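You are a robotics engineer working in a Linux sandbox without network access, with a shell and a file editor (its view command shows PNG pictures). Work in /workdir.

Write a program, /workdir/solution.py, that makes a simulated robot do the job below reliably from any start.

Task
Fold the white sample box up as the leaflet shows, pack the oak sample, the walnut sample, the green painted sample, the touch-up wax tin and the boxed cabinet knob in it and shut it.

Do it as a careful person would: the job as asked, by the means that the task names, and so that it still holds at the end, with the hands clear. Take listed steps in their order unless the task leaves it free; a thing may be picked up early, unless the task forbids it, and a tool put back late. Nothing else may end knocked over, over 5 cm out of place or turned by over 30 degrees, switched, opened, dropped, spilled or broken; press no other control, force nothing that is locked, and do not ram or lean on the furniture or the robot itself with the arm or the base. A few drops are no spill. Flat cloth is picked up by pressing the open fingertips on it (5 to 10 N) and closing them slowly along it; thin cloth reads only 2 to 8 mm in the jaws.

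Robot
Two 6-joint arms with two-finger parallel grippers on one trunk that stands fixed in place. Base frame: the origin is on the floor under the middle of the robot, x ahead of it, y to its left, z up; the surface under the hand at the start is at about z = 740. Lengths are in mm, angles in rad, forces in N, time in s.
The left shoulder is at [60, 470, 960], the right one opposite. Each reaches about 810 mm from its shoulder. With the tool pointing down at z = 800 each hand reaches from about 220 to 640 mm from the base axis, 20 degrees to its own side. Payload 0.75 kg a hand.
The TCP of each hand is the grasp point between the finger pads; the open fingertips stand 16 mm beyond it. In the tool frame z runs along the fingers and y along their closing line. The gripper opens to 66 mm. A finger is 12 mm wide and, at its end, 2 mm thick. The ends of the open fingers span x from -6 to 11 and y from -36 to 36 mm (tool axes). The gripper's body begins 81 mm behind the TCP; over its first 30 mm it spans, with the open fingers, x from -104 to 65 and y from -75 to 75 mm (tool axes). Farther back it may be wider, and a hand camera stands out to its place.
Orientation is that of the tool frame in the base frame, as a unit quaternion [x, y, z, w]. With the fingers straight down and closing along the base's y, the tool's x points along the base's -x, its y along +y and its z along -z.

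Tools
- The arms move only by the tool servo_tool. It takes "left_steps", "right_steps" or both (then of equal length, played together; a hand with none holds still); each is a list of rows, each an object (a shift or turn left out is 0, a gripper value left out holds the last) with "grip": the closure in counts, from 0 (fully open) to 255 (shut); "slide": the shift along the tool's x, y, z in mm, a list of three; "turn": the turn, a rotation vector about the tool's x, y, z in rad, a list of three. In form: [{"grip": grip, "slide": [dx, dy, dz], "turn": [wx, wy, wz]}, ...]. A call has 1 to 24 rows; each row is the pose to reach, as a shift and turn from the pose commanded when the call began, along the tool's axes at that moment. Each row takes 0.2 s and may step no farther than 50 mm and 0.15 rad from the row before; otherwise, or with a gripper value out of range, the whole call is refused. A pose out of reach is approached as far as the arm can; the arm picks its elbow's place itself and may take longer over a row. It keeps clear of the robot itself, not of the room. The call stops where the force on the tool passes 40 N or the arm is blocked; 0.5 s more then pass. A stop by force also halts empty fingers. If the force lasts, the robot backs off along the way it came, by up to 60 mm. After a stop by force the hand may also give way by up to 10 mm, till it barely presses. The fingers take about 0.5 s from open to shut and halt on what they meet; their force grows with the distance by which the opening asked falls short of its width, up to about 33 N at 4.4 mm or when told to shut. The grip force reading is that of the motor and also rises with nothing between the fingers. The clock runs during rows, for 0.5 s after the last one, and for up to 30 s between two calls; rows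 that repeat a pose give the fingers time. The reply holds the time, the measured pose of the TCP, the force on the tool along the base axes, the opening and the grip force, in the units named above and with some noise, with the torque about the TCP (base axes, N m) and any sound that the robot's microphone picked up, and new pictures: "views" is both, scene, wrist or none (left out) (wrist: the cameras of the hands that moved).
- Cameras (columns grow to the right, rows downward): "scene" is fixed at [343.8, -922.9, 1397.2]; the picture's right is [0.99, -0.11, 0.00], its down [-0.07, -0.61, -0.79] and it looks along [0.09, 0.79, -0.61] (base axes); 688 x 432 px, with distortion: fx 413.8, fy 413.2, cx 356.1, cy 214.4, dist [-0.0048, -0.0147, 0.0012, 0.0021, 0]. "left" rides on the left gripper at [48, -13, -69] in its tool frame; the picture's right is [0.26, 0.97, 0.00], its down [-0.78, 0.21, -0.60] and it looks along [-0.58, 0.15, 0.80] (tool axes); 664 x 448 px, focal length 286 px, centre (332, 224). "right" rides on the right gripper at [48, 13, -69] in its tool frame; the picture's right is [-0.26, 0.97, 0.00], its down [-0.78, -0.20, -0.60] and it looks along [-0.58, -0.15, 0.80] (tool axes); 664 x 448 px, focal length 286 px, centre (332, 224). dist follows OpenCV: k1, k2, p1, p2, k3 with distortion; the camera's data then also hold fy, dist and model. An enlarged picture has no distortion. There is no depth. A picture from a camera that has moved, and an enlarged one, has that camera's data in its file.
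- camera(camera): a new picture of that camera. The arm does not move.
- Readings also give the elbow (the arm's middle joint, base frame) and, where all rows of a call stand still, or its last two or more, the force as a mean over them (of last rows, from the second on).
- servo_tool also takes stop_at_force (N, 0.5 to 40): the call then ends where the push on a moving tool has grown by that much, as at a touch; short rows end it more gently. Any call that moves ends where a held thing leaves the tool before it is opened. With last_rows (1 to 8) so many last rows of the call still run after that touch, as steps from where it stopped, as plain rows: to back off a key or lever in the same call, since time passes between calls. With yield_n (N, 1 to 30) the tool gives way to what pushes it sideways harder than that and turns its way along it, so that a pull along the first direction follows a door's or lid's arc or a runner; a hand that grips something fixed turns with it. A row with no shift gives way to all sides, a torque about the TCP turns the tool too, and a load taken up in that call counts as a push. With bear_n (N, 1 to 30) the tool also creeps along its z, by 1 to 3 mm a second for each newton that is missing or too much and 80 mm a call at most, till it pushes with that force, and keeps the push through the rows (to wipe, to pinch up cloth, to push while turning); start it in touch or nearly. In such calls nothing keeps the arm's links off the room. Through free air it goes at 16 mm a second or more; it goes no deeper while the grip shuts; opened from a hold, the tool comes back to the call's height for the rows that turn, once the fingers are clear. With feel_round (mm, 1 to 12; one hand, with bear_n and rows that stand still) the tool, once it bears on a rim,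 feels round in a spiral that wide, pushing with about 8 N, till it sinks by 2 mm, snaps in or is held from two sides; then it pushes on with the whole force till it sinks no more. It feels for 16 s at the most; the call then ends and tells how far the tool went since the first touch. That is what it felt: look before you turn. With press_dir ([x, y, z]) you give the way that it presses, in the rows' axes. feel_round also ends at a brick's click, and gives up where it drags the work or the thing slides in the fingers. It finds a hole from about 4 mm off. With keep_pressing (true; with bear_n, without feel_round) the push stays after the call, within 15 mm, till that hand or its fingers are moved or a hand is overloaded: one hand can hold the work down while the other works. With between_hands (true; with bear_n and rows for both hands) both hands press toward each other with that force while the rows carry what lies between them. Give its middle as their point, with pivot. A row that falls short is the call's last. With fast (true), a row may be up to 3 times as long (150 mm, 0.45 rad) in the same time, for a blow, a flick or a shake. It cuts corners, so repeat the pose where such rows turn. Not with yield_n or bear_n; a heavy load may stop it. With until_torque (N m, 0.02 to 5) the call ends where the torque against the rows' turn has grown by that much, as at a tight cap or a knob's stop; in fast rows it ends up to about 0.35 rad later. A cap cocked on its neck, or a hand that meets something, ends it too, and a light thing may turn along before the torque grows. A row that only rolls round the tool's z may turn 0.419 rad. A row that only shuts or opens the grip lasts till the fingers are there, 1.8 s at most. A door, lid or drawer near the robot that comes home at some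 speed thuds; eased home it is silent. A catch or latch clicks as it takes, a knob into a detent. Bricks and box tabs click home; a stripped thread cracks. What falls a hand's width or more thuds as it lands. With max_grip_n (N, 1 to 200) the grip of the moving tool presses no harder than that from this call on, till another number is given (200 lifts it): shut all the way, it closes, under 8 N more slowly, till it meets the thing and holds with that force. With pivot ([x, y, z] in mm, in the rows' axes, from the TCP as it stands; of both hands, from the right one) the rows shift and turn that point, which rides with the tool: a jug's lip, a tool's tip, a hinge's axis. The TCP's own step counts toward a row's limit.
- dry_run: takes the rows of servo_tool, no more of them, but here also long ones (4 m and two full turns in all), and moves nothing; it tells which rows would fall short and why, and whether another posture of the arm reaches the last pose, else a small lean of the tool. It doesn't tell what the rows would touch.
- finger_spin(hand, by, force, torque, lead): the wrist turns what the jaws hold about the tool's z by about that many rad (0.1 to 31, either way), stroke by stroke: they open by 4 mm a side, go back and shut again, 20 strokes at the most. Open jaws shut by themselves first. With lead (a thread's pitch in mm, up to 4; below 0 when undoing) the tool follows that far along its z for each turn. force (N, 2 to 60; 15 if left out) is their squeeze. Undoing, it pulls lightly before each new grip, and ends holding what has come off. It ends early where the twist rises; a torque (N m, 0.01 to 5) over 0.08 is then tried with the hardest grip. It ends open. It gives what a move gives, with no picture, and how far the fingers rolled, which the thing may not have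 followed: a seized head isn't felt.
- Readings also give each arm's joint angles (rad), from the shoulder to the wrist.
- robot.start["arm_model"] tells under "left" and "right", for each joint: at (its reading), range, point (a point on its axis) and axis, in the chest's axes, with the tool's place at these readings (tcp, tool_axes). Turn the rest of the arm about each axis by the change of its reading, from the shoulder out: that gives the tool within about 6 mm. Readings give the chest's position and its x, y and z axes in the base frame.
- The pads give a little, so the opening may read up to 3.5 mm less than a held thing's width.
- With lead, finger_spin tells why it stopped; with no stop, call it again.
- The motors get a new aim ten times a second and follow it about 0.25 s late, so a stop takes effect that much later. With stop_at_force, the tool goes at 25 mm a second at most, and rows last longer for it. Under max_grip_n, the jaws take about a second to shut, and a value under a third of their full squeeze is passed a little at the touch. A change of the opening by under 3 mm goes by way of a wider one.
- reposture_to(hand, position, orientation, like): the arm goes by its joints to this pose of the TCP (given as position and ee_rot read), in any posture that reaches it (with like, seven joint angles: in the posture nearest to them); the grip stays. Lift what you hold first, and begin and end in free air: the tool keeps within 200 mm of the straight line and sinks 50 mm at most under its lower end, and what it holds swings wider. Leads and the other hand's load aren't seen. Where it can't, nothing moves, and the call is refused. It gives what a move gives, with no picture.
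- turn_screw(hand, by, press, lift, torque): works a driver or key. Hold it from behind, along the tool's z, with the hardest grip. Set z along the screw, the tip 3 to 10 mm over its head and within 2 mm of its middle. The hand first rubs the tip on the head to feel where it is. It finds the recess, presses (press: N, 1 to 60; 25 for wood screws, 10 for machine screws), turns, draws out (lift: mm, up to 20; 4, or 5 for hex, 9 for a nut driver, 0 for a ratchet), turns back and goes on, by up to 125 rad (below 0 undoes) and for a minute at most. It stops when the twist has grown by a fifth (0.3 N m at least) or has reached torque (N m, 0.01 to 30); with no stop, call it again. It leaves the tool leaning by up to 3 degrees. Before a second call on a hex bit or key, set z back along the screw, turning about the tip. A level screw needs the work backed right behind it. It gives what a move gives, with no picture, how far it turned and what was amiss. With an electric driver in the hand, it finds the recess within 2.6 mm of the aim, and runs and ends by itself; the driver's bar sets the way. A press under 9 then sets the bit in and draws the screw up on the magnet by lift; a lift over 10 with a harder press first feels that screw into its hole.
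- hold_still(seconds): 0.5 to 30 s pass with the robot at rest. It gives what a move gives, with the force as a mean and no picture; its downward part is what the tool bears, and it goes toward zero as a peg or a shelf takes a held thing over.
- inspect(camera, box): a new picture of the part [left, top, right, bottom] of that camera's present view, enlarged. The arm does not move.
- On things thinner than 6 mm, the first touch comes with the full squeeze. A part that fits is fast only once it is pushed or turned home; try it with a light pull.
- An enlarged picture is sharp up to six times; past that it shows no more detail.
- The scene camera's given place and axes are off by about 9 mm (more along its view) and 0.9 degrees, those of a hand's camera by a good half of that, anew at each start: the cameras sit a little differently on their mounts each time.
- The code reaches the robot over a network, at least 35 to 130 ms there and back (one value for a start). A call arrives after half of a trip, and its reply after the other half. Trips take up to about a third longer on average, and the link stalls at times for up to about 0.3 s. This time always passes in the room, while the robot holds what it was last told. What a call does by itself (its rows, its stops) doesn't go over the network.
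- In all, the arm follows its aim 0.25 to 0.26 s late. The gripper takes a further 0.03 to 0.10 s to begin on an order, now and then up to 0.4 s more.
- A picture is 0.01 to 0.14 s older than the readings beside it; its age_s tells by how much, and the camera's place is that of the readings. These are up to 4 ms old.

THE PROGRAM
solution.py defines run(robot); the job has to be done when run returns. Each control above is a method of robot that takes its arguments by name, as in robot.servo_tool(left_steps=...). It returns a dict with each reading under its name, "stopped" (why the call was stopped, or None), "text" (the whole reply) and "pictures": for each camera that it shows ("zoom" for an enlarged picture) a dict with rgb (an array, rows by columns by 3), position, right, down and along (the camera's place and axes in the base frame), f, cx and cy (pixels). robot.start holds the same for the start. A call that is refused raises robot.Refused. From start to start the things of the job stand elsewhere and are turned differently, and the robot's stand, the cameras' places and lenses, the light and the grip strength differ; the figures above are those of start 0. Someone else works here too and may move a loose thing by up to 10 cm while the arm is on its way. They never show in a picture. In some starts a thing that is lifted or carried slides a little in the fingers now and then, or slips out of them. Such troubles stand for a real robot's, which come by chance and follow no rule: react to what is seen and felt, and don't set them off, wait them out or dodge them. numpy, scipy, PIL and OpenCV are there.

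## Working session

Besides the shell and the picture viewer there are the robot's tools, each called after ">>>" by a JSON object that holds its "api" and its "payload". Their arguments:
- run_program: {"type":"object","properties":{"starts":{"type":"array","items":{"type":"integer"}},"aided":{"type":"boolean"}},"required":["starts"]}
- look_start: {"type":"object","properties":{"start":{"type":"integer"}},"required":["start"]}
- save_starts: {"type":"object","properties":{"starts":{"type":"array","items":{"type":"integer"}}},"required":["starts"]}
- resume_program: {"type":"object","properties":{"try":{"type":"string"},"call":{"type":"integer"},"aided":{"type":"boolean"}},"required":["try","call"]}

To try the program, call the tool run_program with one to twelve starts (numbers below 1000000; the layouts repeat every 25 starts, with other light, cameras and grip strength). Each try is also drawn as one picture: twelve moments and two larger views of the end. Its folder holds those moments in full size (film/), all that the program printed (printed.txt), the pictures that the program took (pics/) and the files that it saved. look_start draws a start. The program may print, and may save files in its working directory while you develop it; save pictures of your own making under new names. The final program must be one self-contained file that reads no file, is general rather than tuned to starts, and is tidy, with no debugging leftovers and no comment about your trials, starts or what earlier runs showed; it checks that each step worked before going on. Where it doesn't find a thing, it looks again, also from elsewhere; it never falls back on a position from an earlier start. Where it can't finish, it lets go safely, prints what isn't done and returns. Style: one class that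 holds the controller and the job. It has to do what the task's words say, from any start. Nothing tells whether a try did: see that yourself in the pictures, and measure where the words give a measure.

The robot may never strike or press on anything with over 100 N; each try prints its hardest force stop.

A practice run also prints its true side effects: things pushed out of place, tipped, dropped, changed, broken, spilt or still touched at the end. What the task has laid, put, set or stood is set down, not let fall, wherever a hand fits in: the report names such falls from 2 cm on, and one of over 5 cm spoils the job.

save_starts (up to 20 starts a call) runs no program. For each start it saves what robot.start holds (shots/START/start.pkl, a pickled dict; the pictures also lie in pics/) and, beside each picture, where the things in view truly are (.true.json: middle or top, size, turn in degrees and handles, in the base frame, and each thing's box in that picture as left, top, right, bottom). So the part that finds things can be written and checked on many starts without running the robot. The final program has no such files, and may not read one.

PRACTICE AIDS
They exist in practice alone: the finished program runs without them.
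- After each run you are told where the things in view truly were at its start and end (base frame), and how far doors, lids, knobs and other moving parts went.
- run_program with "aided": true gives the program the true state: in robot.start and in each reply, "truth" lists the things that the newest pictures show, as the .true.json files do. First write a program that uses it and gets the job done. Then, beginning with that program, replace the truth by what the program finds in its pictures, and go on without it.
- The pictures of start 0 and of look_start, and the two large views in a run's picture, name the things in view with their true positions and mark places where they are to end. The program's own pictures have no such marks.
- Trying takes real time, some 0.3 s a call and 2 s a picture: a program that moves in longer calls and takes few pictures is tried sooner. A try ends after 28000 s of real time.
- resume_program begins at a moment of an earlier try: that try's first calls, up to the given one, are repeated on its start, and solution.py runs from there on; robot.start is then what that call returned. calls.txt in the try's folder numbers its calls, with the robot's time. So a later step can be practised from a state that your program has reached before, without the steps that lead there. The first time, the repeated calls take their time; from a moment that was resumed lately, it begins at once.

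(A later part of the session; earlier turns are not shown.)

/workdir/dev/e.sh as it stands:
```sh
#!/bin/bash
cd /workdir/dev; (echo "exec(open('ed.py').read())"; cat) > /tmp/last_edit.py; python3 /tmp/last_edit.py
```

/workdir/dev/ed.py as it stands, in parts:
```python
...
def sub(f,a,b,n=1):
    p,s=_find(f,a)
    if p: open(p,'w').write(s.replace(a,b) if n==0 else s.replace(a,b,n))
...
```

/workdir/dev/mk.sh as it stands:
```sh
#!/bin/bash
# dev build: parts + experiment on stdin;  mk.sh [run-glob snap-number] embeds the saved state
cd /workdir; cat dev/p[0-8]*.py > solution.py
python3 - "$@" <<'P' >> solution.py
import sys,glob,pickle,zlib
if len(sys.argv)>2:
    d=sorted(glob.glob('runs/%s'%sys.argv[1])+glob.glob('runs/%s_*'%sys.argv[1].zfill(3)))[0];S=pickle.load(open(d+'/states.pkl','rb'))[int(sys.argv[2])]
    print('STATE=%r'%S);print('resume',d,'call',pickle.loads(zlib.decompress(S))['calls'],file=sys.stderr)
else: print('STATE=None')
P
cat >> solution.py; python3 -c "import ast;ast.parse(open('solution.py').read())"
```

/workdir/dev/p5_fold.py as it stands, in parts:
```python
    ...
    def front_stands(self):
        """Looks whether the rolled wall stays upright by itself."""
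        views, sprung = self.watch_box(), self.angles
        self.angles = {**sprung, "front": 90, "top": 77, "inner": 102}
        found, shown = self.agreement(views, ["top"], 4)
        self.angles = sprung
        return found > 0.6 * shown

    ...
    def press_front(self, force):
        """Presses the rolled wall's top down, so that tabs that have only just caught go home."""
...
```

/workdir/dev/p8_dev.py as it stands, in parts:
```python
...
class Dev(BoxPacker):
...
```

```bash
cd /workdir/dev; cat p6_job.py
```

```text
    # ------------------------------------------------------------------ handling the things

    def hand_for(self, name):
        return min(HANDS, key=lambda hand: np.linalg.norm(self.things[name][:3, 3] - SHOULDER[hand]))

    def other_things(self, name):
        return np.vstack([[(0, 0, 0)]] + [apply(place, thing_points(other))
                                          for other, place in self.things.items() if other != name])

    def find_thing(self, name):
        """Looks for a thing where it should be, from several sides, and then all over the table."""
        views = []
        if name in self.things:
            near, target = self.hand_for(name), self.things[name][:3, 3]
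            for hand, *manner in ((near, 150, 5), (near, 210, 15, 15, 40), (OTHER[near], 170, 15), (near, 210, 15, -15, -40)):
                views += self.look({hand: self.viewpoint(hand, target, *manner)})
                if name in self.note_things(views[-1:]):
                    return
        if not self.note_things(views, [name], 0.6) and not self.note_things(views + self.overview(), [name], 0.45):
            raise Unfinished(f"the {name} is not in sight")

    def place_worth(self, name, places, keep_off):
        """How well places on the table suit a thing: near it, in easy reach, and away from these points and all else."""
        others = np.vstack([self.other_things(name), apply(self.box, self.card_rim())])
        reach = np.linalg.norm((places - SHOULDER[self.hand_for(name)])[:, :2], axis=1)
        rooms = [2 * (cdist(places[:, :2], others[:, :2]).min(axis=1) - 62), self.leaflet_room(places) - 90,
                 cdist(places[:, :2], keep_off[:, :2]).min(axis=1) - 60, [2 * (self.on_table(p) - 55) for p in places],
                 places[:, 0] - PEDESTAL_EDGE - 100, 135 - np.abs(reach - 400)]
        return np.minimum(np.min(rooms, axis=0), 10) - 0.03 * np.linalg.norm(places - self.things[name][:3, 3], axis=1)

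    def free_poses(self, name, keep_off):
        """Poses for a thing at the place on the table that suits it best."""
        places = GROUND[::3, ::3].reshape(-1, 3)
        place = places[np.argmax(self.place_worth(name, places, keep_off))]
        return [pose(rot_z(k * np.pi / 4), place) for k in range(8)]

    def rake(self, name, keep_off):
        """Draws a thing that the jaws cannot take to a free place, with the fingertips behind it."""
        hand, start, obstacles, options = self.hand_for(name), self.things[name], self.obstacles(name), []
        outline = apply(start, thing_points(name))[:, :2]
        for angle, length, aside in product(range(0, 360, 20), (60, 130), (0, -22, 22)):
            way, across, _ = rot_z(np.radians(angle)).T
            line = start[:3, 3] + aside * across - np.outer(range(70), way)
            behind = line[np.argmax(cdist(line[:, :2], outline).min(axis=1) > 13)]
            worth = self.place_worth(name, (start[:3, 3] + length * way)[None], keep_off)[0] / 8 - abs(aside) / 3
            for lean, roll in product((0, 15, 30, 40, 47, 54), (0, -90, 90)):
                points = [(pointing(hand, behind + along * way + z * UP, lean - along / 12, 0, roll), 4, NO_FORCE)
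                          for along, z in ((0, 55), (0, 9), (length + 8, 9), (length, 55))]
                found = self.survey(hand, points, 0.5)
                if found:
                    room = min(found[1], 2 * self.apart(found[0], obstacles), 10)
                    options.append((room + worth - (lean + abs(roll)) / 100, length * way, points))
        if not options:
            raise Unfinished(f"the {name} is out of reach")
        _, shift, points = max(options, key=lambda option: option[0])
        self.swing({hand: points[0]})
        self.go(hand, points[1:], 70)
        self.things[name] = pose(start[:3, :3], start[:3, 3] + shift)

    def plan_carry(self, name, goals, rise):
        """A grip that suits both ends, the thing's pose for that grip and the best of these goals; or None."""
        hand, obstacles, width, options = self.hand_for(name), self.obstacles(name), THINGS[name][2], []

        def rated(places, manner, opening):
            for place in places:
                balls, margin = self.survey(hand, [gripping(place, manner, z, opening) for z in (0, rise)], 0.5) or (None, 0)
                if margin > 0 and self.apart(balls[:8:4] + [0, 0, 12, 0], obstacles) > -4:
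                    room = min(self.apart(balls, obstacles), 12)
                    yield min(margin, 3 * room + 15, 15) + room / 3, place

        for manner in manners(name):
            ends = product(rated(alike(name, self.things[name]), manner, width + 14), rated(goals, manner, width + 6))
            options += [(a + b - np.dot(manner, (0.17, 0.01, 0.5)) - 2 * gap(start, goal)[1], manner, start, goal)
                        for (a, start), (b, goal) in ends if b > 0 and (a > 0 or self.in_box(name))]
        for _, manner, start, goal in sorted(options, key=lambda option: -option[0]):
            way = [gripping(blend(start, goal, t), manner, rise) for t in np.linspace(0, 1, 9)]
            if self.margin(hand, [hovering(start, manner)] + way, 0.5) > 0:
                return manner, start, goal
        return None

    def held_patch(self, name, view, outline):
        """The pixels within an outline that a thing in the jaws covers."""
        blank = np.zeros_like(self.kinds(view))
        patch = cv2.fillConvexPoly(blank.copy(), outline, 1) & (view.kinds == THINGS[name][0])
        pixels = cv2.findNonZero(cv2.morphologyEx(patch, cv2.MORPH_OPEN, np.ones((3, 3))))
        return blank if pixels is None else cv2.fillConvexPoly(blank, cv2.convexHull(pixels), 1)

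    def pick_up(self, name, hand, start, manner, rise):
        """Grips a thing and lifts it; tells whether it still sits in the jaws as it was gripped."""
        width = THINGS[name][2]
        self.go(hand, [gripping(start, manner, 28, width + 14)], 100)
        self.settle(hand, 1.5)
        self.go(hand, [gripping(start, manner, 0, width + 14)] + [gripping(start, manner)] * 5, max_grip_n=25, views="wrist")
        if abs(self.jaws(hand) - width) > 7:
            return False
        view = self.last_view(hand)
        outline = cv2.convexHull(np.int32(self.project(view, apply(start, coloured_corners(name) * [1.3, 1.3, 1]))))
        self.go(hand, [gripping(start, manner, rise)], 100, views="wrist")
        gripped, lifted = (self.held_patch(name, view, outline) for view in (view, self.last_view(hand)))
        return np.sum(gripped & lifted) >= 0.7 * np.sum(gripped | lifted)

    def carry(self, name, plan, rise):
        """Picks a thing up and sets it down as planned, and tells whether it did.
        A thing that has gone from its place is left, and one that slides in the jaws is put back."""
        hand, (manner, expected, goal) = self.hand_for(name), plan
        self.swing({hand: hovering(expected, manner)})
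        if name not in self.note_things(self.pictures(hand)):
            self.find_thing(name)
            self.swing({hand: hovering(expected, manner)})
        place = min(alike(name, self.things[name]), key=lambda place: gap(place, expected)[1])
        if not close(place, expected, 15, 0.2):
            return False
        try:
            if self.pick_up(name, hand, place, manner, rise):
                self.go(hand, [gripping(blend(place, goal, t), manner, rise) for t in (0.5, 1, 1)], 200)
                place = goal
                self.go(hand, [gripping(goal, manner, 28)], 100)
                self.settle(hand, 1.5)
        except Unfinished as trouble:
            if "left the tool" in str(trouble):
                self.things[name] = pose(place[:3, :3], [*self.tip(hand)[:2, 3], TABLE])
                raise
            self.lift(hand, rise)
            self.go(hand, [gripping(place, manner, rise)], 100)
        self.things[name] = place
        self.go(hand, [gripping(place, manner, -0.5)])
        held = self.jaws(hand) > 10
        opening = min(OPEN, max(THINGS[name][2], self.jaws(hand)) + 6)
        self.go(hand, [gripping(place, manner, z, opening) for z in (0, 0, 0, 28)])
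        self.lift(hand)
        self.find_thing(name)
        return held and place is goal

    def move_thing(self, name, choices, rise, keep_off):
        """Carries a thing to a pose out of the first of these lists that it can reach, or else rakes it nearer."""
        other = OTHER[self.hand_for(name)]
        if np.abs(self.aim[other] - REST[other]).max() > 0.1:
            self.rest(other)
        for goals in choices:
            plan = self.plan_carry(name, goals, rise)
            if plan:
                return self.carry(name, plan, rise)
        if self.in_box(name):
            return True
        self.rake(name, keep_off)
        self.find_thing(name)
        return False

    def make_way(self, balls):
        """Sets those things aside that are in the way of these balls."""
        work = apply(self.box_at(*FOLDING_PLACE), list(product(range(-190, 191, 20), range(-300, 391, 15), [0])))
        keep_off = np.vstack([work, balls[balls[:, 2] - balls[:, 3] < TABLE + 40, :3]])

        def in_the_way(name):
            return self.apart(balls, apply(self.things[name], thing_points(name))) < 10

        def set_aside(name):
            self.find_thing(name)
            rise = CARRY_HEIGHT if any(self.angles.values()) else 40
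            self.move_thing(name, [self.free_poses(name, keep_off)], rise, keep_off)
            return not in_the_way(name)

        for name in self.nearest_first(self.things):
            if name not in self.stowed and in_the_way(name):
                self.attempt(f"setting the {name} aside", partial(set_aside, name), 7)

    def nearest_first(self, names):
        return sorted(names, key=lambda name: np.linalg.norm(self.things[name][:3, 3] - SHOULDER[self.hand_for(name)]))

    def in_box(self, name):
        points = apply(np.linalg.inv(self.box) @ self.things[name], thing_points(name))
        return self.locked and np.all(np.abs(points[:, :2] + [0, 2]) < [116, 88])

    def spot_for(self, name, u, v, along):
        """The pose in the box, near a planned one, that leaves most room for a thing and the fingers beside it."""
        half = np.array(THINGS[name][1:3]) / 2
        frame = rot_z(np.arctan2(along[1], along[0]))[:2, :2]
        spots = np.array(list(product(range(-90, 91, 2), range(-60, 61, 2))))
        others = apply(np.linalg.inv(self.box), self.other_things(name))[:, :2]
        beside = (np.abs((spots[:, None] - others) @ frame) - half - [3, 7]).max(axis=2).min(axis=1)
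        walls = ([108, 82] - np.abs(spots - [0, 6]) - np.abs(frame @ (half + [8, 24]))).min(axis=1)
        spot = spots[np.argmax(np.minimum(beside, 4) + np.minimum(walls, 0) / 2 - 0.6 * np.linalg.norm(spots - [u, v], axis=1) ** 0.7)]
        way = self.box[:2, :2] @ along
        return pose(rot_z(np.arctan2(way[1], way[0])), apply(self.box, [*spot, 3]))

    def stow(self, name):
        """Sets a thing down in the box, by way of a handier place on the table if need be."""
        self.find_thing(name)
        (places, ways), rim = SLOTS[THINGS[name][1:]], apply(self.box, self.card_rim())
        taken = apply(np.linalg.inv(self.box), self.other_things(name))[:, :2]
        place = max(places, key=lambda place: min(25, cdist([place], taken).min()))
        choices = [alike(name, self.spot_for(name, *place, way)) for way in ways] + [self.free_poses(name, rim)]
        return self.move_thing(name, choices, CARRY_HEIGHT, rim) and self.in_box(name)

    def pack(self):
        """Packs all things, and then counts them in the box."""
        for name in THINGS:
            if name not in self.things:
                self.find_thing(name)
        over_lid = sum(self.hand_for(name) == self.back for name in THINGS) > 2
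        if not self.stowed:
            self.arrange(["lid"], (PACKING_PLACE[0], PACKING_PLACE[1] + 30 * over_lid), 15)
        for name in self.nearest_first(THINGS):
            if name not in self.stowed:
                self.attempt(f"packing the {name}", partial(self.stow, name), 8)
                self.stowed.append(name)
        for name in sorted(THINGS.keys() - self.note_things(self.watch_box())):
            self.find_thing(name)
        self.stowed = list(filter(self.in_box, THINGS))
        return len(self.stowed) == len(THINGS)

    # ------------------------------------------------------------------ shutting

    def nudge_ears(self):
        """Sets both back ears inside the back wall's crease, where they cannot jam the wall."""
        near, far = (self.ear_finger(ear)[2] for ear in EARS[:2])
        self.swing({self.back: near(55, 85)})
        self.go(self.back, [on(angle, 35) for on in (near, far) for angle in (55, 101, 101, 55)] + [far(55, 85)], 80)

    def lift_lid(self):
        """Lifts the flat lid by its flap, so far that it stays a little off the table."""
        self.swing({self.back: self.on_flap(0, 36, 95)})
        self.go(self.back, [self.on_flap(0, 36)] + [self.on_flap(0, 0)] * 5, max_grip_n=12)
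        self.go(self.back, [self.on_flap(rise, 0) for rise in np.linspace(0, 60, 6)], 100)
        self.wait(3)
        held = self.jaws(self.back) > 1
        self.go(self.back, [self.on_flap(42, 0), self.on_flap(25, 0), *[self.on_flap(25, 36)] * 2, self.on_flap(25, 36, 73)], 100)
        if not held:
            raise Unfinished("the lid's flap is not in the jaws")
        self.angles["back"] = 25
        self.swinging.add("back")

    def raise_lid(self):
        """One hand holds the front wall while the other pushes the lid up from below and over the box."""
        front, back, wall = self.front, self.back, self.wall_fork()
        self.grip_wall(200, 10)
        if "back" not in self.swinging:
            self.nudge_ears()
            self.lift_lid()
        self.swing({back: self.on_lid(25, 0, 260, 30)})
        self.angles.update(back=50, lid=40)
        self.go(back, [self.on_lid(5, 0, 205, 50), self.on_lid(5, 0, 150, 50), self.on_lid(12, 0, 135, 65)]
                + [self.on_lid(*angles, 140, 78, 1) for angles in np.linspace((22, 0), (88, 10), 6)], 100)
        self.go(front, [wall(2, 30, 0, 10, opening=0), *[wall(12, 30, 0, 30)] * 2, wall(12, 75, 0, 30)], 100)
        self.go(front, [wall(50, 70, -30, 10), wall(20, 35, -50, 0), wall(6, 30, -50, 0)], 100)
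        self.go(back, [self.on_lid(90, angle, 155, 84 - angle / 2, 1.5) for angle in (15, 30, 45, 60, 68)], 80)
        self.wait(3)

    def tuck_flap(self):
        """One hand bends the flap back behind the front wall while the other brings the lid down."""
        front, back, wall = self.front, self.back, self.wall_fork()

        def against(lid, flap, depth=34, force=0, off=0):
            place = apply(folded({"back": 90, "lid": lid, "flap": flap})["flap"], (0, 319.7 + depth, -off))
            push = force * unit([0, 91.5, 50] - place)
            return wall(-91.5 - place[1], place[2], -62, 0, push[1], -push[2])

        self.go(back, [self.on_lid(90, 60, 110, 50, 1.5), self.on_lid(90, 60, 55, 45, 3)], 80)
        self.go(front, [wall(50, 60, -55, 0), against(60, 63, off=25)], 100)
        self.settle(front)
        self.move({front: [against(60, 63), against(61, 70, 34, 1), against(63, 80, 34, 2), against(65, 92, 34, 3.5),
                           against(67, 102, 34, 4.5), against(72, 102, 34, 4.5), against(76, 101, 32, 4.5),
                           against(77, 95, 28, 2), against(77, 90, 28, off=25)],
                   back: [self.on_lid(90, lid, 55, 45, force, forward) for lid, force, forward in (
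                       (60, 3, 0), (61, 3, 0), (63, 3, 0.5), (65, 3, 1.5), (67, 3, 2), (72, 3, 2), (76, 3, 2),
                       (78, 4, 0), (84, 6, 0))]}, 40)
        self.go(front, [wall(10, 100, -40, 0), wall(-25, 110, -30, 0)])

    def shut(self):
        """Shuts the lid with its wings and its flap inside, presses it flush, and sees that it stays so."""
        front, back = self.front, self.back
        tucked = self.angles["lid"] > 80
        if tucked:
            self.rest(back)
            self.swing({front: self.wall_fork()(-25, 110, -30, 0)})
        else:
            self.arrange(["lid"], PACKING_PLACE)
            self.raise_lid()
            self.tuck_flap()
        wall = self.wall_fork()
        self.go(front, [wall(-25, z, -30, 0, 0, 5 if tucked else 2) for z in (62, 59)])
        self.wait(4)
        away = {front: [wall(-25, 75, -30, 0), wall(60, 130, -30, 0)]}
        if not tucked:
            away[back] = [self.on_lid(90, 90, 55, 45, off=25), self.on_lid(90, 90, -130, 45, off=80)]
        self.move(away, 100)
        self.wait(5)
        self.watch_lid()
        return self.angles["lid"] > 89

    def watch_lid(self):
        """Looks how the lid lies when left to itself; it has sprung open if the things show or the wall's top is hidden."""
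        sprung, views = (self.box, dict(self.angles)), self.view_box(40)
        self.angles.update(back=88, lid=92, flap=88)
        self.fit(views, (25, 25, 12, 6), panels=["lid", "top"])
        self.fit(views, (8, 5, 3), ["lid"], ["lid", "top"])
        lid = apply(self.box, list(product(range(-90, 91, 10), range(-70, 71, 10), [57])))
        kinds = np.hstack([sample(self.kinds(view), self.project(view, lid)[None], cv2.INTER_NEAREST) for view in views])
        found, shown = self.agreement(views, ["top"], 4)
        if np.mean(kinds > CARD) > 0.05 or found < 0.3 * shown - 1:
            self.box, self.angles = sprung
            self.track_box(views)

    # ------------------------------------------------------------------ the job

    def let_go(self):
        """Opens the jaws a little and takes the hands straight up."""
        for hand in HANDS:
            with suppress(Unfinished):
                self.play({hand: [(self.aim[hand], min(OPEN, self.jaws(hand) + 12), NO_FORCE)] * 3})
                self.lift(hand, 110)

    def attempt(self, what, step, tries=4, creases=()):
        """Repeats a step till it tells that it has worked, with a fresh look after any trouble."""
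        trouble = None
        for _ in range(tries):
            try:
                if trouble:
                    self.watch_box(creases)
                trouble = None
                if step():
                    return
            except Unfinished as error:
                trouble = error
                self.let_go()
        raise Unfinished(f"{what} did not work" + (f": {trouble}" if trouble else ""))

    def fold(self, steps, home):
        """Does the first of these folds."""
        self.arrange(steps, home)
        if steps[0] == "inner":
            return self.roll_front()
        return self.fold_ear(steps[0]) if steps[0] in EARS else self.fold_flap(steps[0])

    def stages(self):
        """The job as rows of what is done, the step that does it, its tries, and the creases that it bends."""
        yield "finding the blank", self.get_bearings, 3, ()
        for steps, home in (SIDES + EARS + ["inner"], FOLDING_PLACE), (WINGS + ["flap"], LID_PLACE):
            for index, name in enumerate(steps):
                yield (f"folding {title(name)}", partial(self.fold, steps[index:], home), 5,
                       [] if name == "inner" else [name])
        yield "packing the things", self.pack, 3, ()
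        yield "shutting the lid", self.shut, 5, ()

    def run(self):
        stages = list(self.stages())
        try:
            while stages:
                self.attempt(*stages[0])
                del stages[0]
            print("The box is folded up, packed and shut.")
        except Unfinished as trouble:
            print(f"Stopped, as {trouble}. Not done: {', '.join(stage[0] for stage in stages)}.")
            self.let_go()
        with suppress(Unfinished):
            self.rest(*HANDS)
```

```bash
cd /workdir/dev; ./e.sh <<'E'
sub('5','''        for force in (18, 26):
            if self.clicks < 2 and self.front_stands():
                self.press_front(force)
''','''        for force in (18, 26):
            if self.clicks < 2:
                if not self.front_stands():
                    return False
                self.press_front(force)
''')
E
./mk.sh <<'E'
def run(robot): s=Dev(robot);s.limit=5;s.run()
E
cat p0_head.py
```

```text
"""Folds the flat sample box up, packs the five samples in it and shuts it."""
import re
from contextlib import contextmanager, suppress
from functools import partial
from itertools import product
from types import SimpleNamespace

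import cv2
import numpy as np
from scipy.optimize import minimize
from scipy.spatial.distance import cdist
from scipy.spatial.transform import Rotation

HANDS = ("left", "right")
OTHER = {"left": "right", "right": "left"}
TABLE = 740.0
UP = np.array([0.0, 0.0, 1.0])
NO_FORCE = np.zeros(3)

# Arm: shoulders, signs of the joint readings, ranges, servo stiffness (N m/rad), friction (rad).
SHOULDER = {"left": np.array([60.0, 470, 960]), "right": np.array([60.0, -470, 960])}
JOINT_SIGN = {"left": np.array([-1.0, 1, 1, -1, 1, -1]), "right": np.ones(6)}
JOINT_LOW = np.array([-3.0, -1.78, 0.3, -3.0, -1.8, -3.0])
JOINT_HIGH = np.array([3.0, 1.215, 3.05, 3.0, 2.16, 3.0])
STIFFNESS = np.array([43.0, 265, 227, 78, 37, 10.4])
FRICTION = np.array([4.5, 11.0, 9.0, 3.5, 3.5, 6.0]) * 1e-3
TIP = np.array([2.5, 0.0, 16.0])
MIRROR = {"left": np.array([-1.0, 1, 1, -1, 1, -1]), "right": np.ones(6)}
REST = {hand: MIRROR[hand] * [0.45, -0.35, 2.0, 0, 1.3, 0] for hand in HANDS}
ERROR_DOUBT = np.repeat([0.05, 0.005, 3, 0.008, 3.5], [6, 3, 3, 3, 3])
PEDESTAL_EDGE, PEDESTAL_TOP = 185.0, 833.0
SHOULDER_BALLS = np.array([(*SHOULDER[hand][:2], z, 95) for hand in HANDS for z in (850, 900, 950, 1000)])

# The hand cameras on their mounts (turn, place).
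MOUNT = {"left": ([-0.5438, -0.4183, 1.2635], [47.8, -12.7, -69.1]),
         "right": ([-0.4482, -0.5823, 1.7595], [47.8, 12.7, -69.1])}
OPEN = 66.0

# The map of the table, and what a pixel's colour may stand for.
CELL = 4.0
GROUND = np.dstack(np.meshgrid(np.arange(60, 1000, CELL), np.arange(-800, 800, CELL), TABLE))
UNKNOWN, BARE, CARD, YELLOW, BROWN, GREEN, BLUE = range(7)

# The things to pack: colour, length, width and height.
THINGS = {"oak sample": (YELLOW, 72, 46, 19), "walnut sample": (BROWN, 72, 46, 19),
          "green painted sample": (GREEN, 72, 46, 19), "touch-up wax tin": (BROWN, 51, 51, 20),
          "boxed cabinet knob": (BLUE, 66, 44, 24)}

# Where things of each size go in the box (u, v), and the ways that their length may lie.
SLOTS = {(72, 46, 19): ([(58, -26), (0, -26), (-58, -26)], [(0, 1)]),
         (66, 44, 24): ([(26, 46)], [(1, 0), (0, 1)]), (51, 51, 20): ([(-46, 46)], [(0, 1)])}
CARRY_HEIGHT = 88.0

# Where both arms reach the box well: for its walls, for its lid's flaps, and to pack and shut it.
FOLDING_PLACE, LID_PLACE, PACKING_PLACE = (420, -35), (420, -140), (386, -35)

# The leaflet stands like a tent: its width, its height and the lean of its face (degrees).
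LEAFLET_WIDTH, LEAFLET_HEIGHT, LEAFLET_LEAN = 420.0, 280.0, 19.0

# The hand as balls in the tool frame: x, y, z, radius, and which way the ball goes as the fingers open.
HAND_BALLS = np.array(
    [(2.5, s * y, z, r, s) for s in (1, -1) for y, z, r in ((2, 11, 5), (5, -4, 10), (11, -28, 16), (17, -56, 21))]
    + [(x, y, -99, 19, 0) for x in (-14, 14) for y in (-60, -30, 0, 30, 60)]
    + [(0, 0, -125, 40, 0), (0, 0, -160, 36, 0), (0, 0, -200, 40, 0),
       (-80, 0, -108, 30, 0), (-45, 0, -115, 18, 0), (54, 0, -77, 20, 0)], float)


def mirrored(half):
    return half + [(-u, v) for u, v in half[::-1]]


# The blank, from the middle of its floor, with v towards the lid. For each panel: the panel that it
# hangs on, the middle of that crease, the way from the crease across the panel, and its outline.
PANELS = {
    "floor": (None, (0, 0), (0, 0), mirrored([(111.5, -91.5), (111.5, 91.5)])),
    "front": ("floor", (0, -91.5), (0, -1), mirrored([(113, -146.5), (113, -91.5)])),
    "top": ("front", (0, -146.5), (0, -1), mirrored([(108.6, -153.4), (108.6, -146.5)])),
    "inner": ("top", (0, -153.4), (0, -1), mirrored(
        [(44, -206), (46, -209.1), (77, -209.1), (79, -206), (105.5, -206), (108.6, -153.4)])),
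    "back": ("floor", (0, 91.5), (0, 1), mirrored([(111.5, 91.5), (111.5, 146.6)])),
    "lid": ("back", (0, 146.6), (0, 1), mirrored([(107.5, 146.6), (107.5, 319.7)])),
    "flap": ("lid", (0, 319.7), (0, 1), mirrored([(102.8, 319.7), (91, 368)])),
}
for side in (1, -1):
    PANELS["side", side] = ("floor", (111.5 * side, 0), (side, 0), [
        (u * side, v) for u, v in ((111.5, -90), (166.5, -90), (166.5, 90), (111.5, 90))][::side])
    PANELS["wing", side] = ("lid", (107 * side, 251), (side, 0), [(u * side, v) for u, v in (
        (107, 151.7), (120.1, 156.6), (131.3, 166.6), (141.6, 180.6), (154.5, 205.3), (154.5, 297), (107, 315))][::side])
    for end in (1, -1):
        PANELS["ear", side, end] = (("side", side), (139.5 * side, 88.2 * end), (0, end), [
            (u * side, v * end) for u, v in (
                (114.5, 88.2), (164.5, 88.2), (164.5, 128), (154.5, 148), (114.5, 148))][::side * end])

# For each flap that is pried up: whether the hand at the front does it, where along the crease,
# with which leans of the fingers (degrees), and how wide the flap is.
FLAPS = {"inner": (True, (-15, 0), [(5, 0)], 52.6), "flap": (False, (20, 0), [(0, 0), (10, 0), (20, 0)], 48.3)}
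for side in (1, -1):
    FLAPS["side", side] = (True, (0, -72), [(0, 10), (0, 18), (0, 27)], 55.0)
    FLAPS["wing", side] = (False, (0, 25), [(0, -10), (0, -18), (0, -27)], 47.5)
SIDES, WINGS = [("side", -1), ("side", 1)], [("wing", -1), ("wing", 1)]
EARS = [("ear", -1, 1), ("ear", 1, 1), ("ear", 1, -1), ("ear", -1, -1)]
FRONT_WALL = ["front", "top", "inner"]
LOCKED = {**dict.fromkeys(SIDES + EARS[2:] + ["front"], 90), "top": 83, "inner": 97}


def cos_sin(degrees):
    return np.cos(np.radians(degrees)), np.sin(np.radians(degrees))


def leaning(to_u, to_v):
    """The way of fingers that point down and lean by these angles (degrees)."""
    return np.array([np.tan(np.radians(to_u)), np.tan(np.radians(to_v)), -1])


def unit(v):
    v = np.asarray(v, float)
    return v / np.linalg.norm(v)


def turn(vector):
    return cv2.Rodrigues(np.asarray(vector, float))[0]


def turn_of(matrix):
    return Rotation.from_matrix(matrix).as_rotvec()


def rot_y(a):
    c, s = np.cos(a), np.sin(a)
    return np.array([[c, 0, s], [0, 1, 0], [-s, 0, c]])


def rot_z(a):
    c, s = np.cos(a), np.sin(a)
    return np.array([[c, -s, 0], [s, c, 0], [0, 0, 1]])


def pose(rotation, position):
    result = np.eye(4)
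    result[:3, :3], result[:3, 3] = rotation, position
    return result


def apply(transform, points):
    return np.asarray(points, float) @ transform[:3, :3].T + transform[:3, 3]


def blend(a, b, t):
    rotation = a[:3, :3] @ turn(t * turn_of(a[:3, :3].T @ b[:3, :3]))
    return pose(rotation, (1 - t) * a[:3, 3] + t * b[:3, 3])


def gap(a, b):
    """Distance and angle between two poses."""
    cosine = (np.sum(a[:3, :3] * b[:3, :3]) - 1) / 2
    return np.linalg.norm(a[:3, 3] - b[:3, 3]), np.arccos(np.clip(cosine, -1, 1))


def close(a, b, distance, angle):
    return np.all(np.less(gap(a, b), (distance, angle)))


def chain(hand, q):
    """The ideal arm at joint angles q: the TCP's pose, a point on each axis, and the axes."""
    waist = rot_z(q[0])
    elbow = SHOULDER[hand] + waist @ rot_y(q[1]) @ [59.55, 0, 300]
    forearm = waist @ rot_y(q[1] + q[2]) @ rot_z(q[3])
    wrist = elbow + 300 * forearm[:, 2]
    tool = forearm @ rot_y(q[4]) @ rot_z(q[5])
    points = np.array([SHOULDER[hand], SHOULDER[hand], elbow, wrist, wrist, wrist])
    axes = np.array([UP, waist[:, 1], waist[:, 1], forearm[:, 2], forearm[:, 1], tool[:, 2]])
    return pose(tool, wrist + 199.7 * tool[:, 2]), points, axes


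def postures(hand, tcp):
    """The ideal arm's joint angles that give this pose of the TCP."""
    wrist = tcp[:3, 3] - 199.7 * tcp[:3, 2] - SHOULDER[hand]
    upper, crook = np.hypot(59.55, 300), np.arctan2(59.55, 300)
    cosine = (wrist @ wrist - upper ** 2 - 300 ** 2) / (600 * upper)
    if abs(cosine) > 1:
        return []
    bend, waist = np.arccos(cosine), np.arctan2(wrist[1], wrist[0])
    shoulder = (np.arctan2(np.hypot(wrist[0], wrist[1]), wrist[2]) - crook
                - np.arctan2(300 * np.sin(bend), upper + 300 * cosine))
    m = (rot_z(waist) @ rot_y(shoulder + bend + crook)).T @ tcp[:3, :3]
    return [np.array([waist, shoulder, bend + crook, np.arctan2(s * m[1, 2], s * m[0, 2]),
                      s * np.arccos(np.clip(m[2, 2], -1, 1)), np.arctan2(s * m[2, 1], -s * m[2, 0])])
            for s in (1, -1)]


def pointing(hand, place, out=0, side=0, roll=0):
    """A pose with the fingers down, leant away from the shoulder and sideways, and rolled (degrees)."""
    away, mirror = unit((place - SHOULDER[hand]) * [1, 1, 0]), MIRROR[hand][0]
    left = np.cross(UP, away)
    lean = turn(np.radians(side * mirror * away - out * left))
    return pose(lean @ np.array([-away, left, -UP]).T @ rot_z(np.radians(roll * mirror)), place)


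def folded(angles):
    """The pose of each panel in the box's frame, with the creases bent by these angles (degrees)."""
    poses = {None: np.eye(4)}
    for name, (parent, crease, way, _) in PANELS.items():
        rotation = turn(np.radians(angles.get(name, 0.0)) * np.array([way[1], -way[0], 0.0]))
        point = np.array([*crease, 1.5])
        poses[name] = poses[parent] @ pose(rotation, point - rotation @ point)
    return poses


def card_points(angles):
    """Points all over the panels that stand off the table, in the box's frame."""
    poses, points = folded(angles), [[(0, 0, -500)]]
    for name, panel in PANELS.items():
        spans = [np.linspace(a, b, int((b - a) / 14) + 2) for a, b in zip(np.min(panel[3], 0), np.max(panel[3], 0))]
        placed = apply(poses[name], list(product(*spans, [1.5])))
        points.append(placed[placed[:, 2] > 8])
    return np.vstack(points)


def holding_places(step):
    """Where on the blank the other hand may hold it down during a step."""
    if step in EARS:
        return list(product((-40, 0, 40), (-50 * step[2], -75 * step[2])))
    if step in WINGS:
        return list(product((0, -30 * step[1], -60 * step[1]), (175, 190, 210)))
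    return list(product((-50, -20, 0), (190, 210)) if step == "flap" else product((-30, 0, 30), (50, 75)))


def panel_chart():
    """A chart of the flat blank that holds the number of the panel at each half millimetre."""
    chart = np.zeros((1600, 1600), np.uint8)
    for number, panel in enumerate(PANELS.values(), 1):
        cv2.fillPoly(chart, [np.int32(np.multiply(panel[3], 2) + 800.5)], number)
    return chart


def panel_at(points):
    index = np.int32(np.clip(points[:, :2] * 2 + 800.5, 0, 1599))
    return CHART[index[:, 1], index[:, 0]]


def rim_points():
    """Points along the rims of all panels and the slots: rows of the panel's index, u, v and the way out."""
    rims = [(index, panel[3]) for index, panel in enumerate(PANELS.values())]
    rims += [(0, [(u, -86.7), (u, -82.3), (u + 37, -82.3), (u + 37, -86.7)]) for u in (-80, 43)]
    rows = []
    for index, rim in rims:
        for a, b in zip(np.array(rim), np.roll(rim, -1, axis=0)):
            count, way = int(np.linalg.norm(b - a) / 5), unit(b - a)
            rows += [(index, *(a + (b - a) * (k + 0.5) / count), way[1], -way[0]) for k in range(count)]
    return np.array([row for row in rows if (row[0], row[4]) != (list(PANELS).index("top"), -1)])


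def thing_points(name):
    """Points all over the top of a thing, in its own frame."""
    _, length, width, height = THINGS[name]
    if length == width:
        return coloured_corners(name) * [1.16, 1.16, 1]
    return np.array(list(product(np.linspace(-length, length, 8) / 2, np.linspace(-width, width, 5) / 2, [height])))


def coloured_corners(name):
    """The corners of the coloured part of a thing; of the tin that is the label on its lid."""
    _, length, width, height = THINGS[name]
    if length == width:
        return np.array([rot_z(angle) @ [0.43 * width, 0, height] for angle in np.arange(0, 2 * np.pi, 0.4)])
    return np.array(list(product((-length / 2, length / 2), (-width / 2, width / 2), (0, height))))


def alike(name, place):
    """The poses in which a thing looks the same as in this one."""
    if THINGS[name][1] == THINGS[name][2]:
        return [pose(rot_z(k * np.pi / 6), place[:3, 3]) for k in range(12)]
    return [place, place @ pose(rot_z(np.pi), 0)]


def manners(name):
    """The ways to grip a thing: pitch along its length and roll (degrees), and how far short of its middle."""
    short = (THINGS[name][1] - THINGS[name][2]) * 0.7
    pitches = [(pitch, 0) for pitch in (0, 10, 20, 30, 38, 45)] + [(pitch, short) for pitch in (38, 45, 50)]
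    return [(pitch, roll, shift) for pitch, shift in pitches for roll in (0, 180)]


def gripping(place, manner, rise=0, opening=0):
    """A point for jaws round a thing."""
    pitch, roll = np.radians(manner[:2])
    tip = [8 * pitch - manner[2], 0, 3 + 5 * pitch + rise]
    return place @ pose(rot_y(np.pi - pitch) @ rot_z(roll), tip), opening, NO_FORCE


def hovering(place, manner):
    """A point before a grip, from which the hand's camera sees the whole thing."""
    return gripping(place, manner, 15)[0] @ pose(np.eye(3), [20, 0, -85]), OPEN, NO_FORCE


def title(name):
    if name in ("inner", "flap"):
        return "the lid's flap" if name == "flap" else "the front wall"
    end = "" if name not in EARS else "back " if name[2] > 0 else "front "
    return f"the {'far' if name[1] > 0 else 'near'} {end}{name[0]}"


def sample(image, pixels, interpolation=cv2.INTER_LINEAR):
    return cv2.remap(image, np.float32(pixels), None, interpolation)


def outlines(patches):
    """The convex outlines of the patches in a mask, each by itself and joined where lettering may part them."""
    masks = patches, cv2.morphologyEx(patches, cv2.MORPH_CLOSE, np.ones((9, 9)))
    hulls = [cv2.convexHull(contour)[:, 0] for mask in masks
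             for contour in cv2.findContours(mask, cv2.RETR_EXTERNAL, cv2.CHAIN_APPROX_SIMPLE)[0]]
    return {cv2.boundingRect(hull): hull for hull in hulls[::-1]}.values()


def cell_of(points):
    """Where points lie on the map of the table: column and row."""
    return (np.asarray(points)[..., :2] - GROUND[0, 0, :2]) / CELL


def best_match(chart, shapes, ring, turns, allowed):
    """The turn and the place at which some shapes, and not the ring round them, cover most of a map."""
    half = int((max(np.linalg.norm(shape, axis=1).max() for shape in shapes) + ring) / CELL) + 1
    best = (-np.inf,)
    for angle in turns:
        inside = np.zeros((2 * half + 1,) * 2, np.uint8)
        for shape in shapes:
            cv2.fillPoly(inside, [np.int32(shape @ rot_z(angle)[:2, :2].T / CELL + half + 0.5)], 1)
        pattern = 2.0 * inside - (cv2.distanceTransform(1 - inside, cv2.DIST_L2, 3) <= ring / CELL)
        score = np.where(allowed, cv2.filter2D(chart, -1, pattern, borderType=cv2.BORDER_CONSTANT), -np.inf)
        if score.max() > best[0]:
            best = score.max(), angle, GROUND.reshape(-1, 3)[score.argmax()]
    return best[1:]


CHART, RIMS = panel_chart(), rim_points()


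class Unfinished(Exception):
    """A step of the job could not be done."""
```

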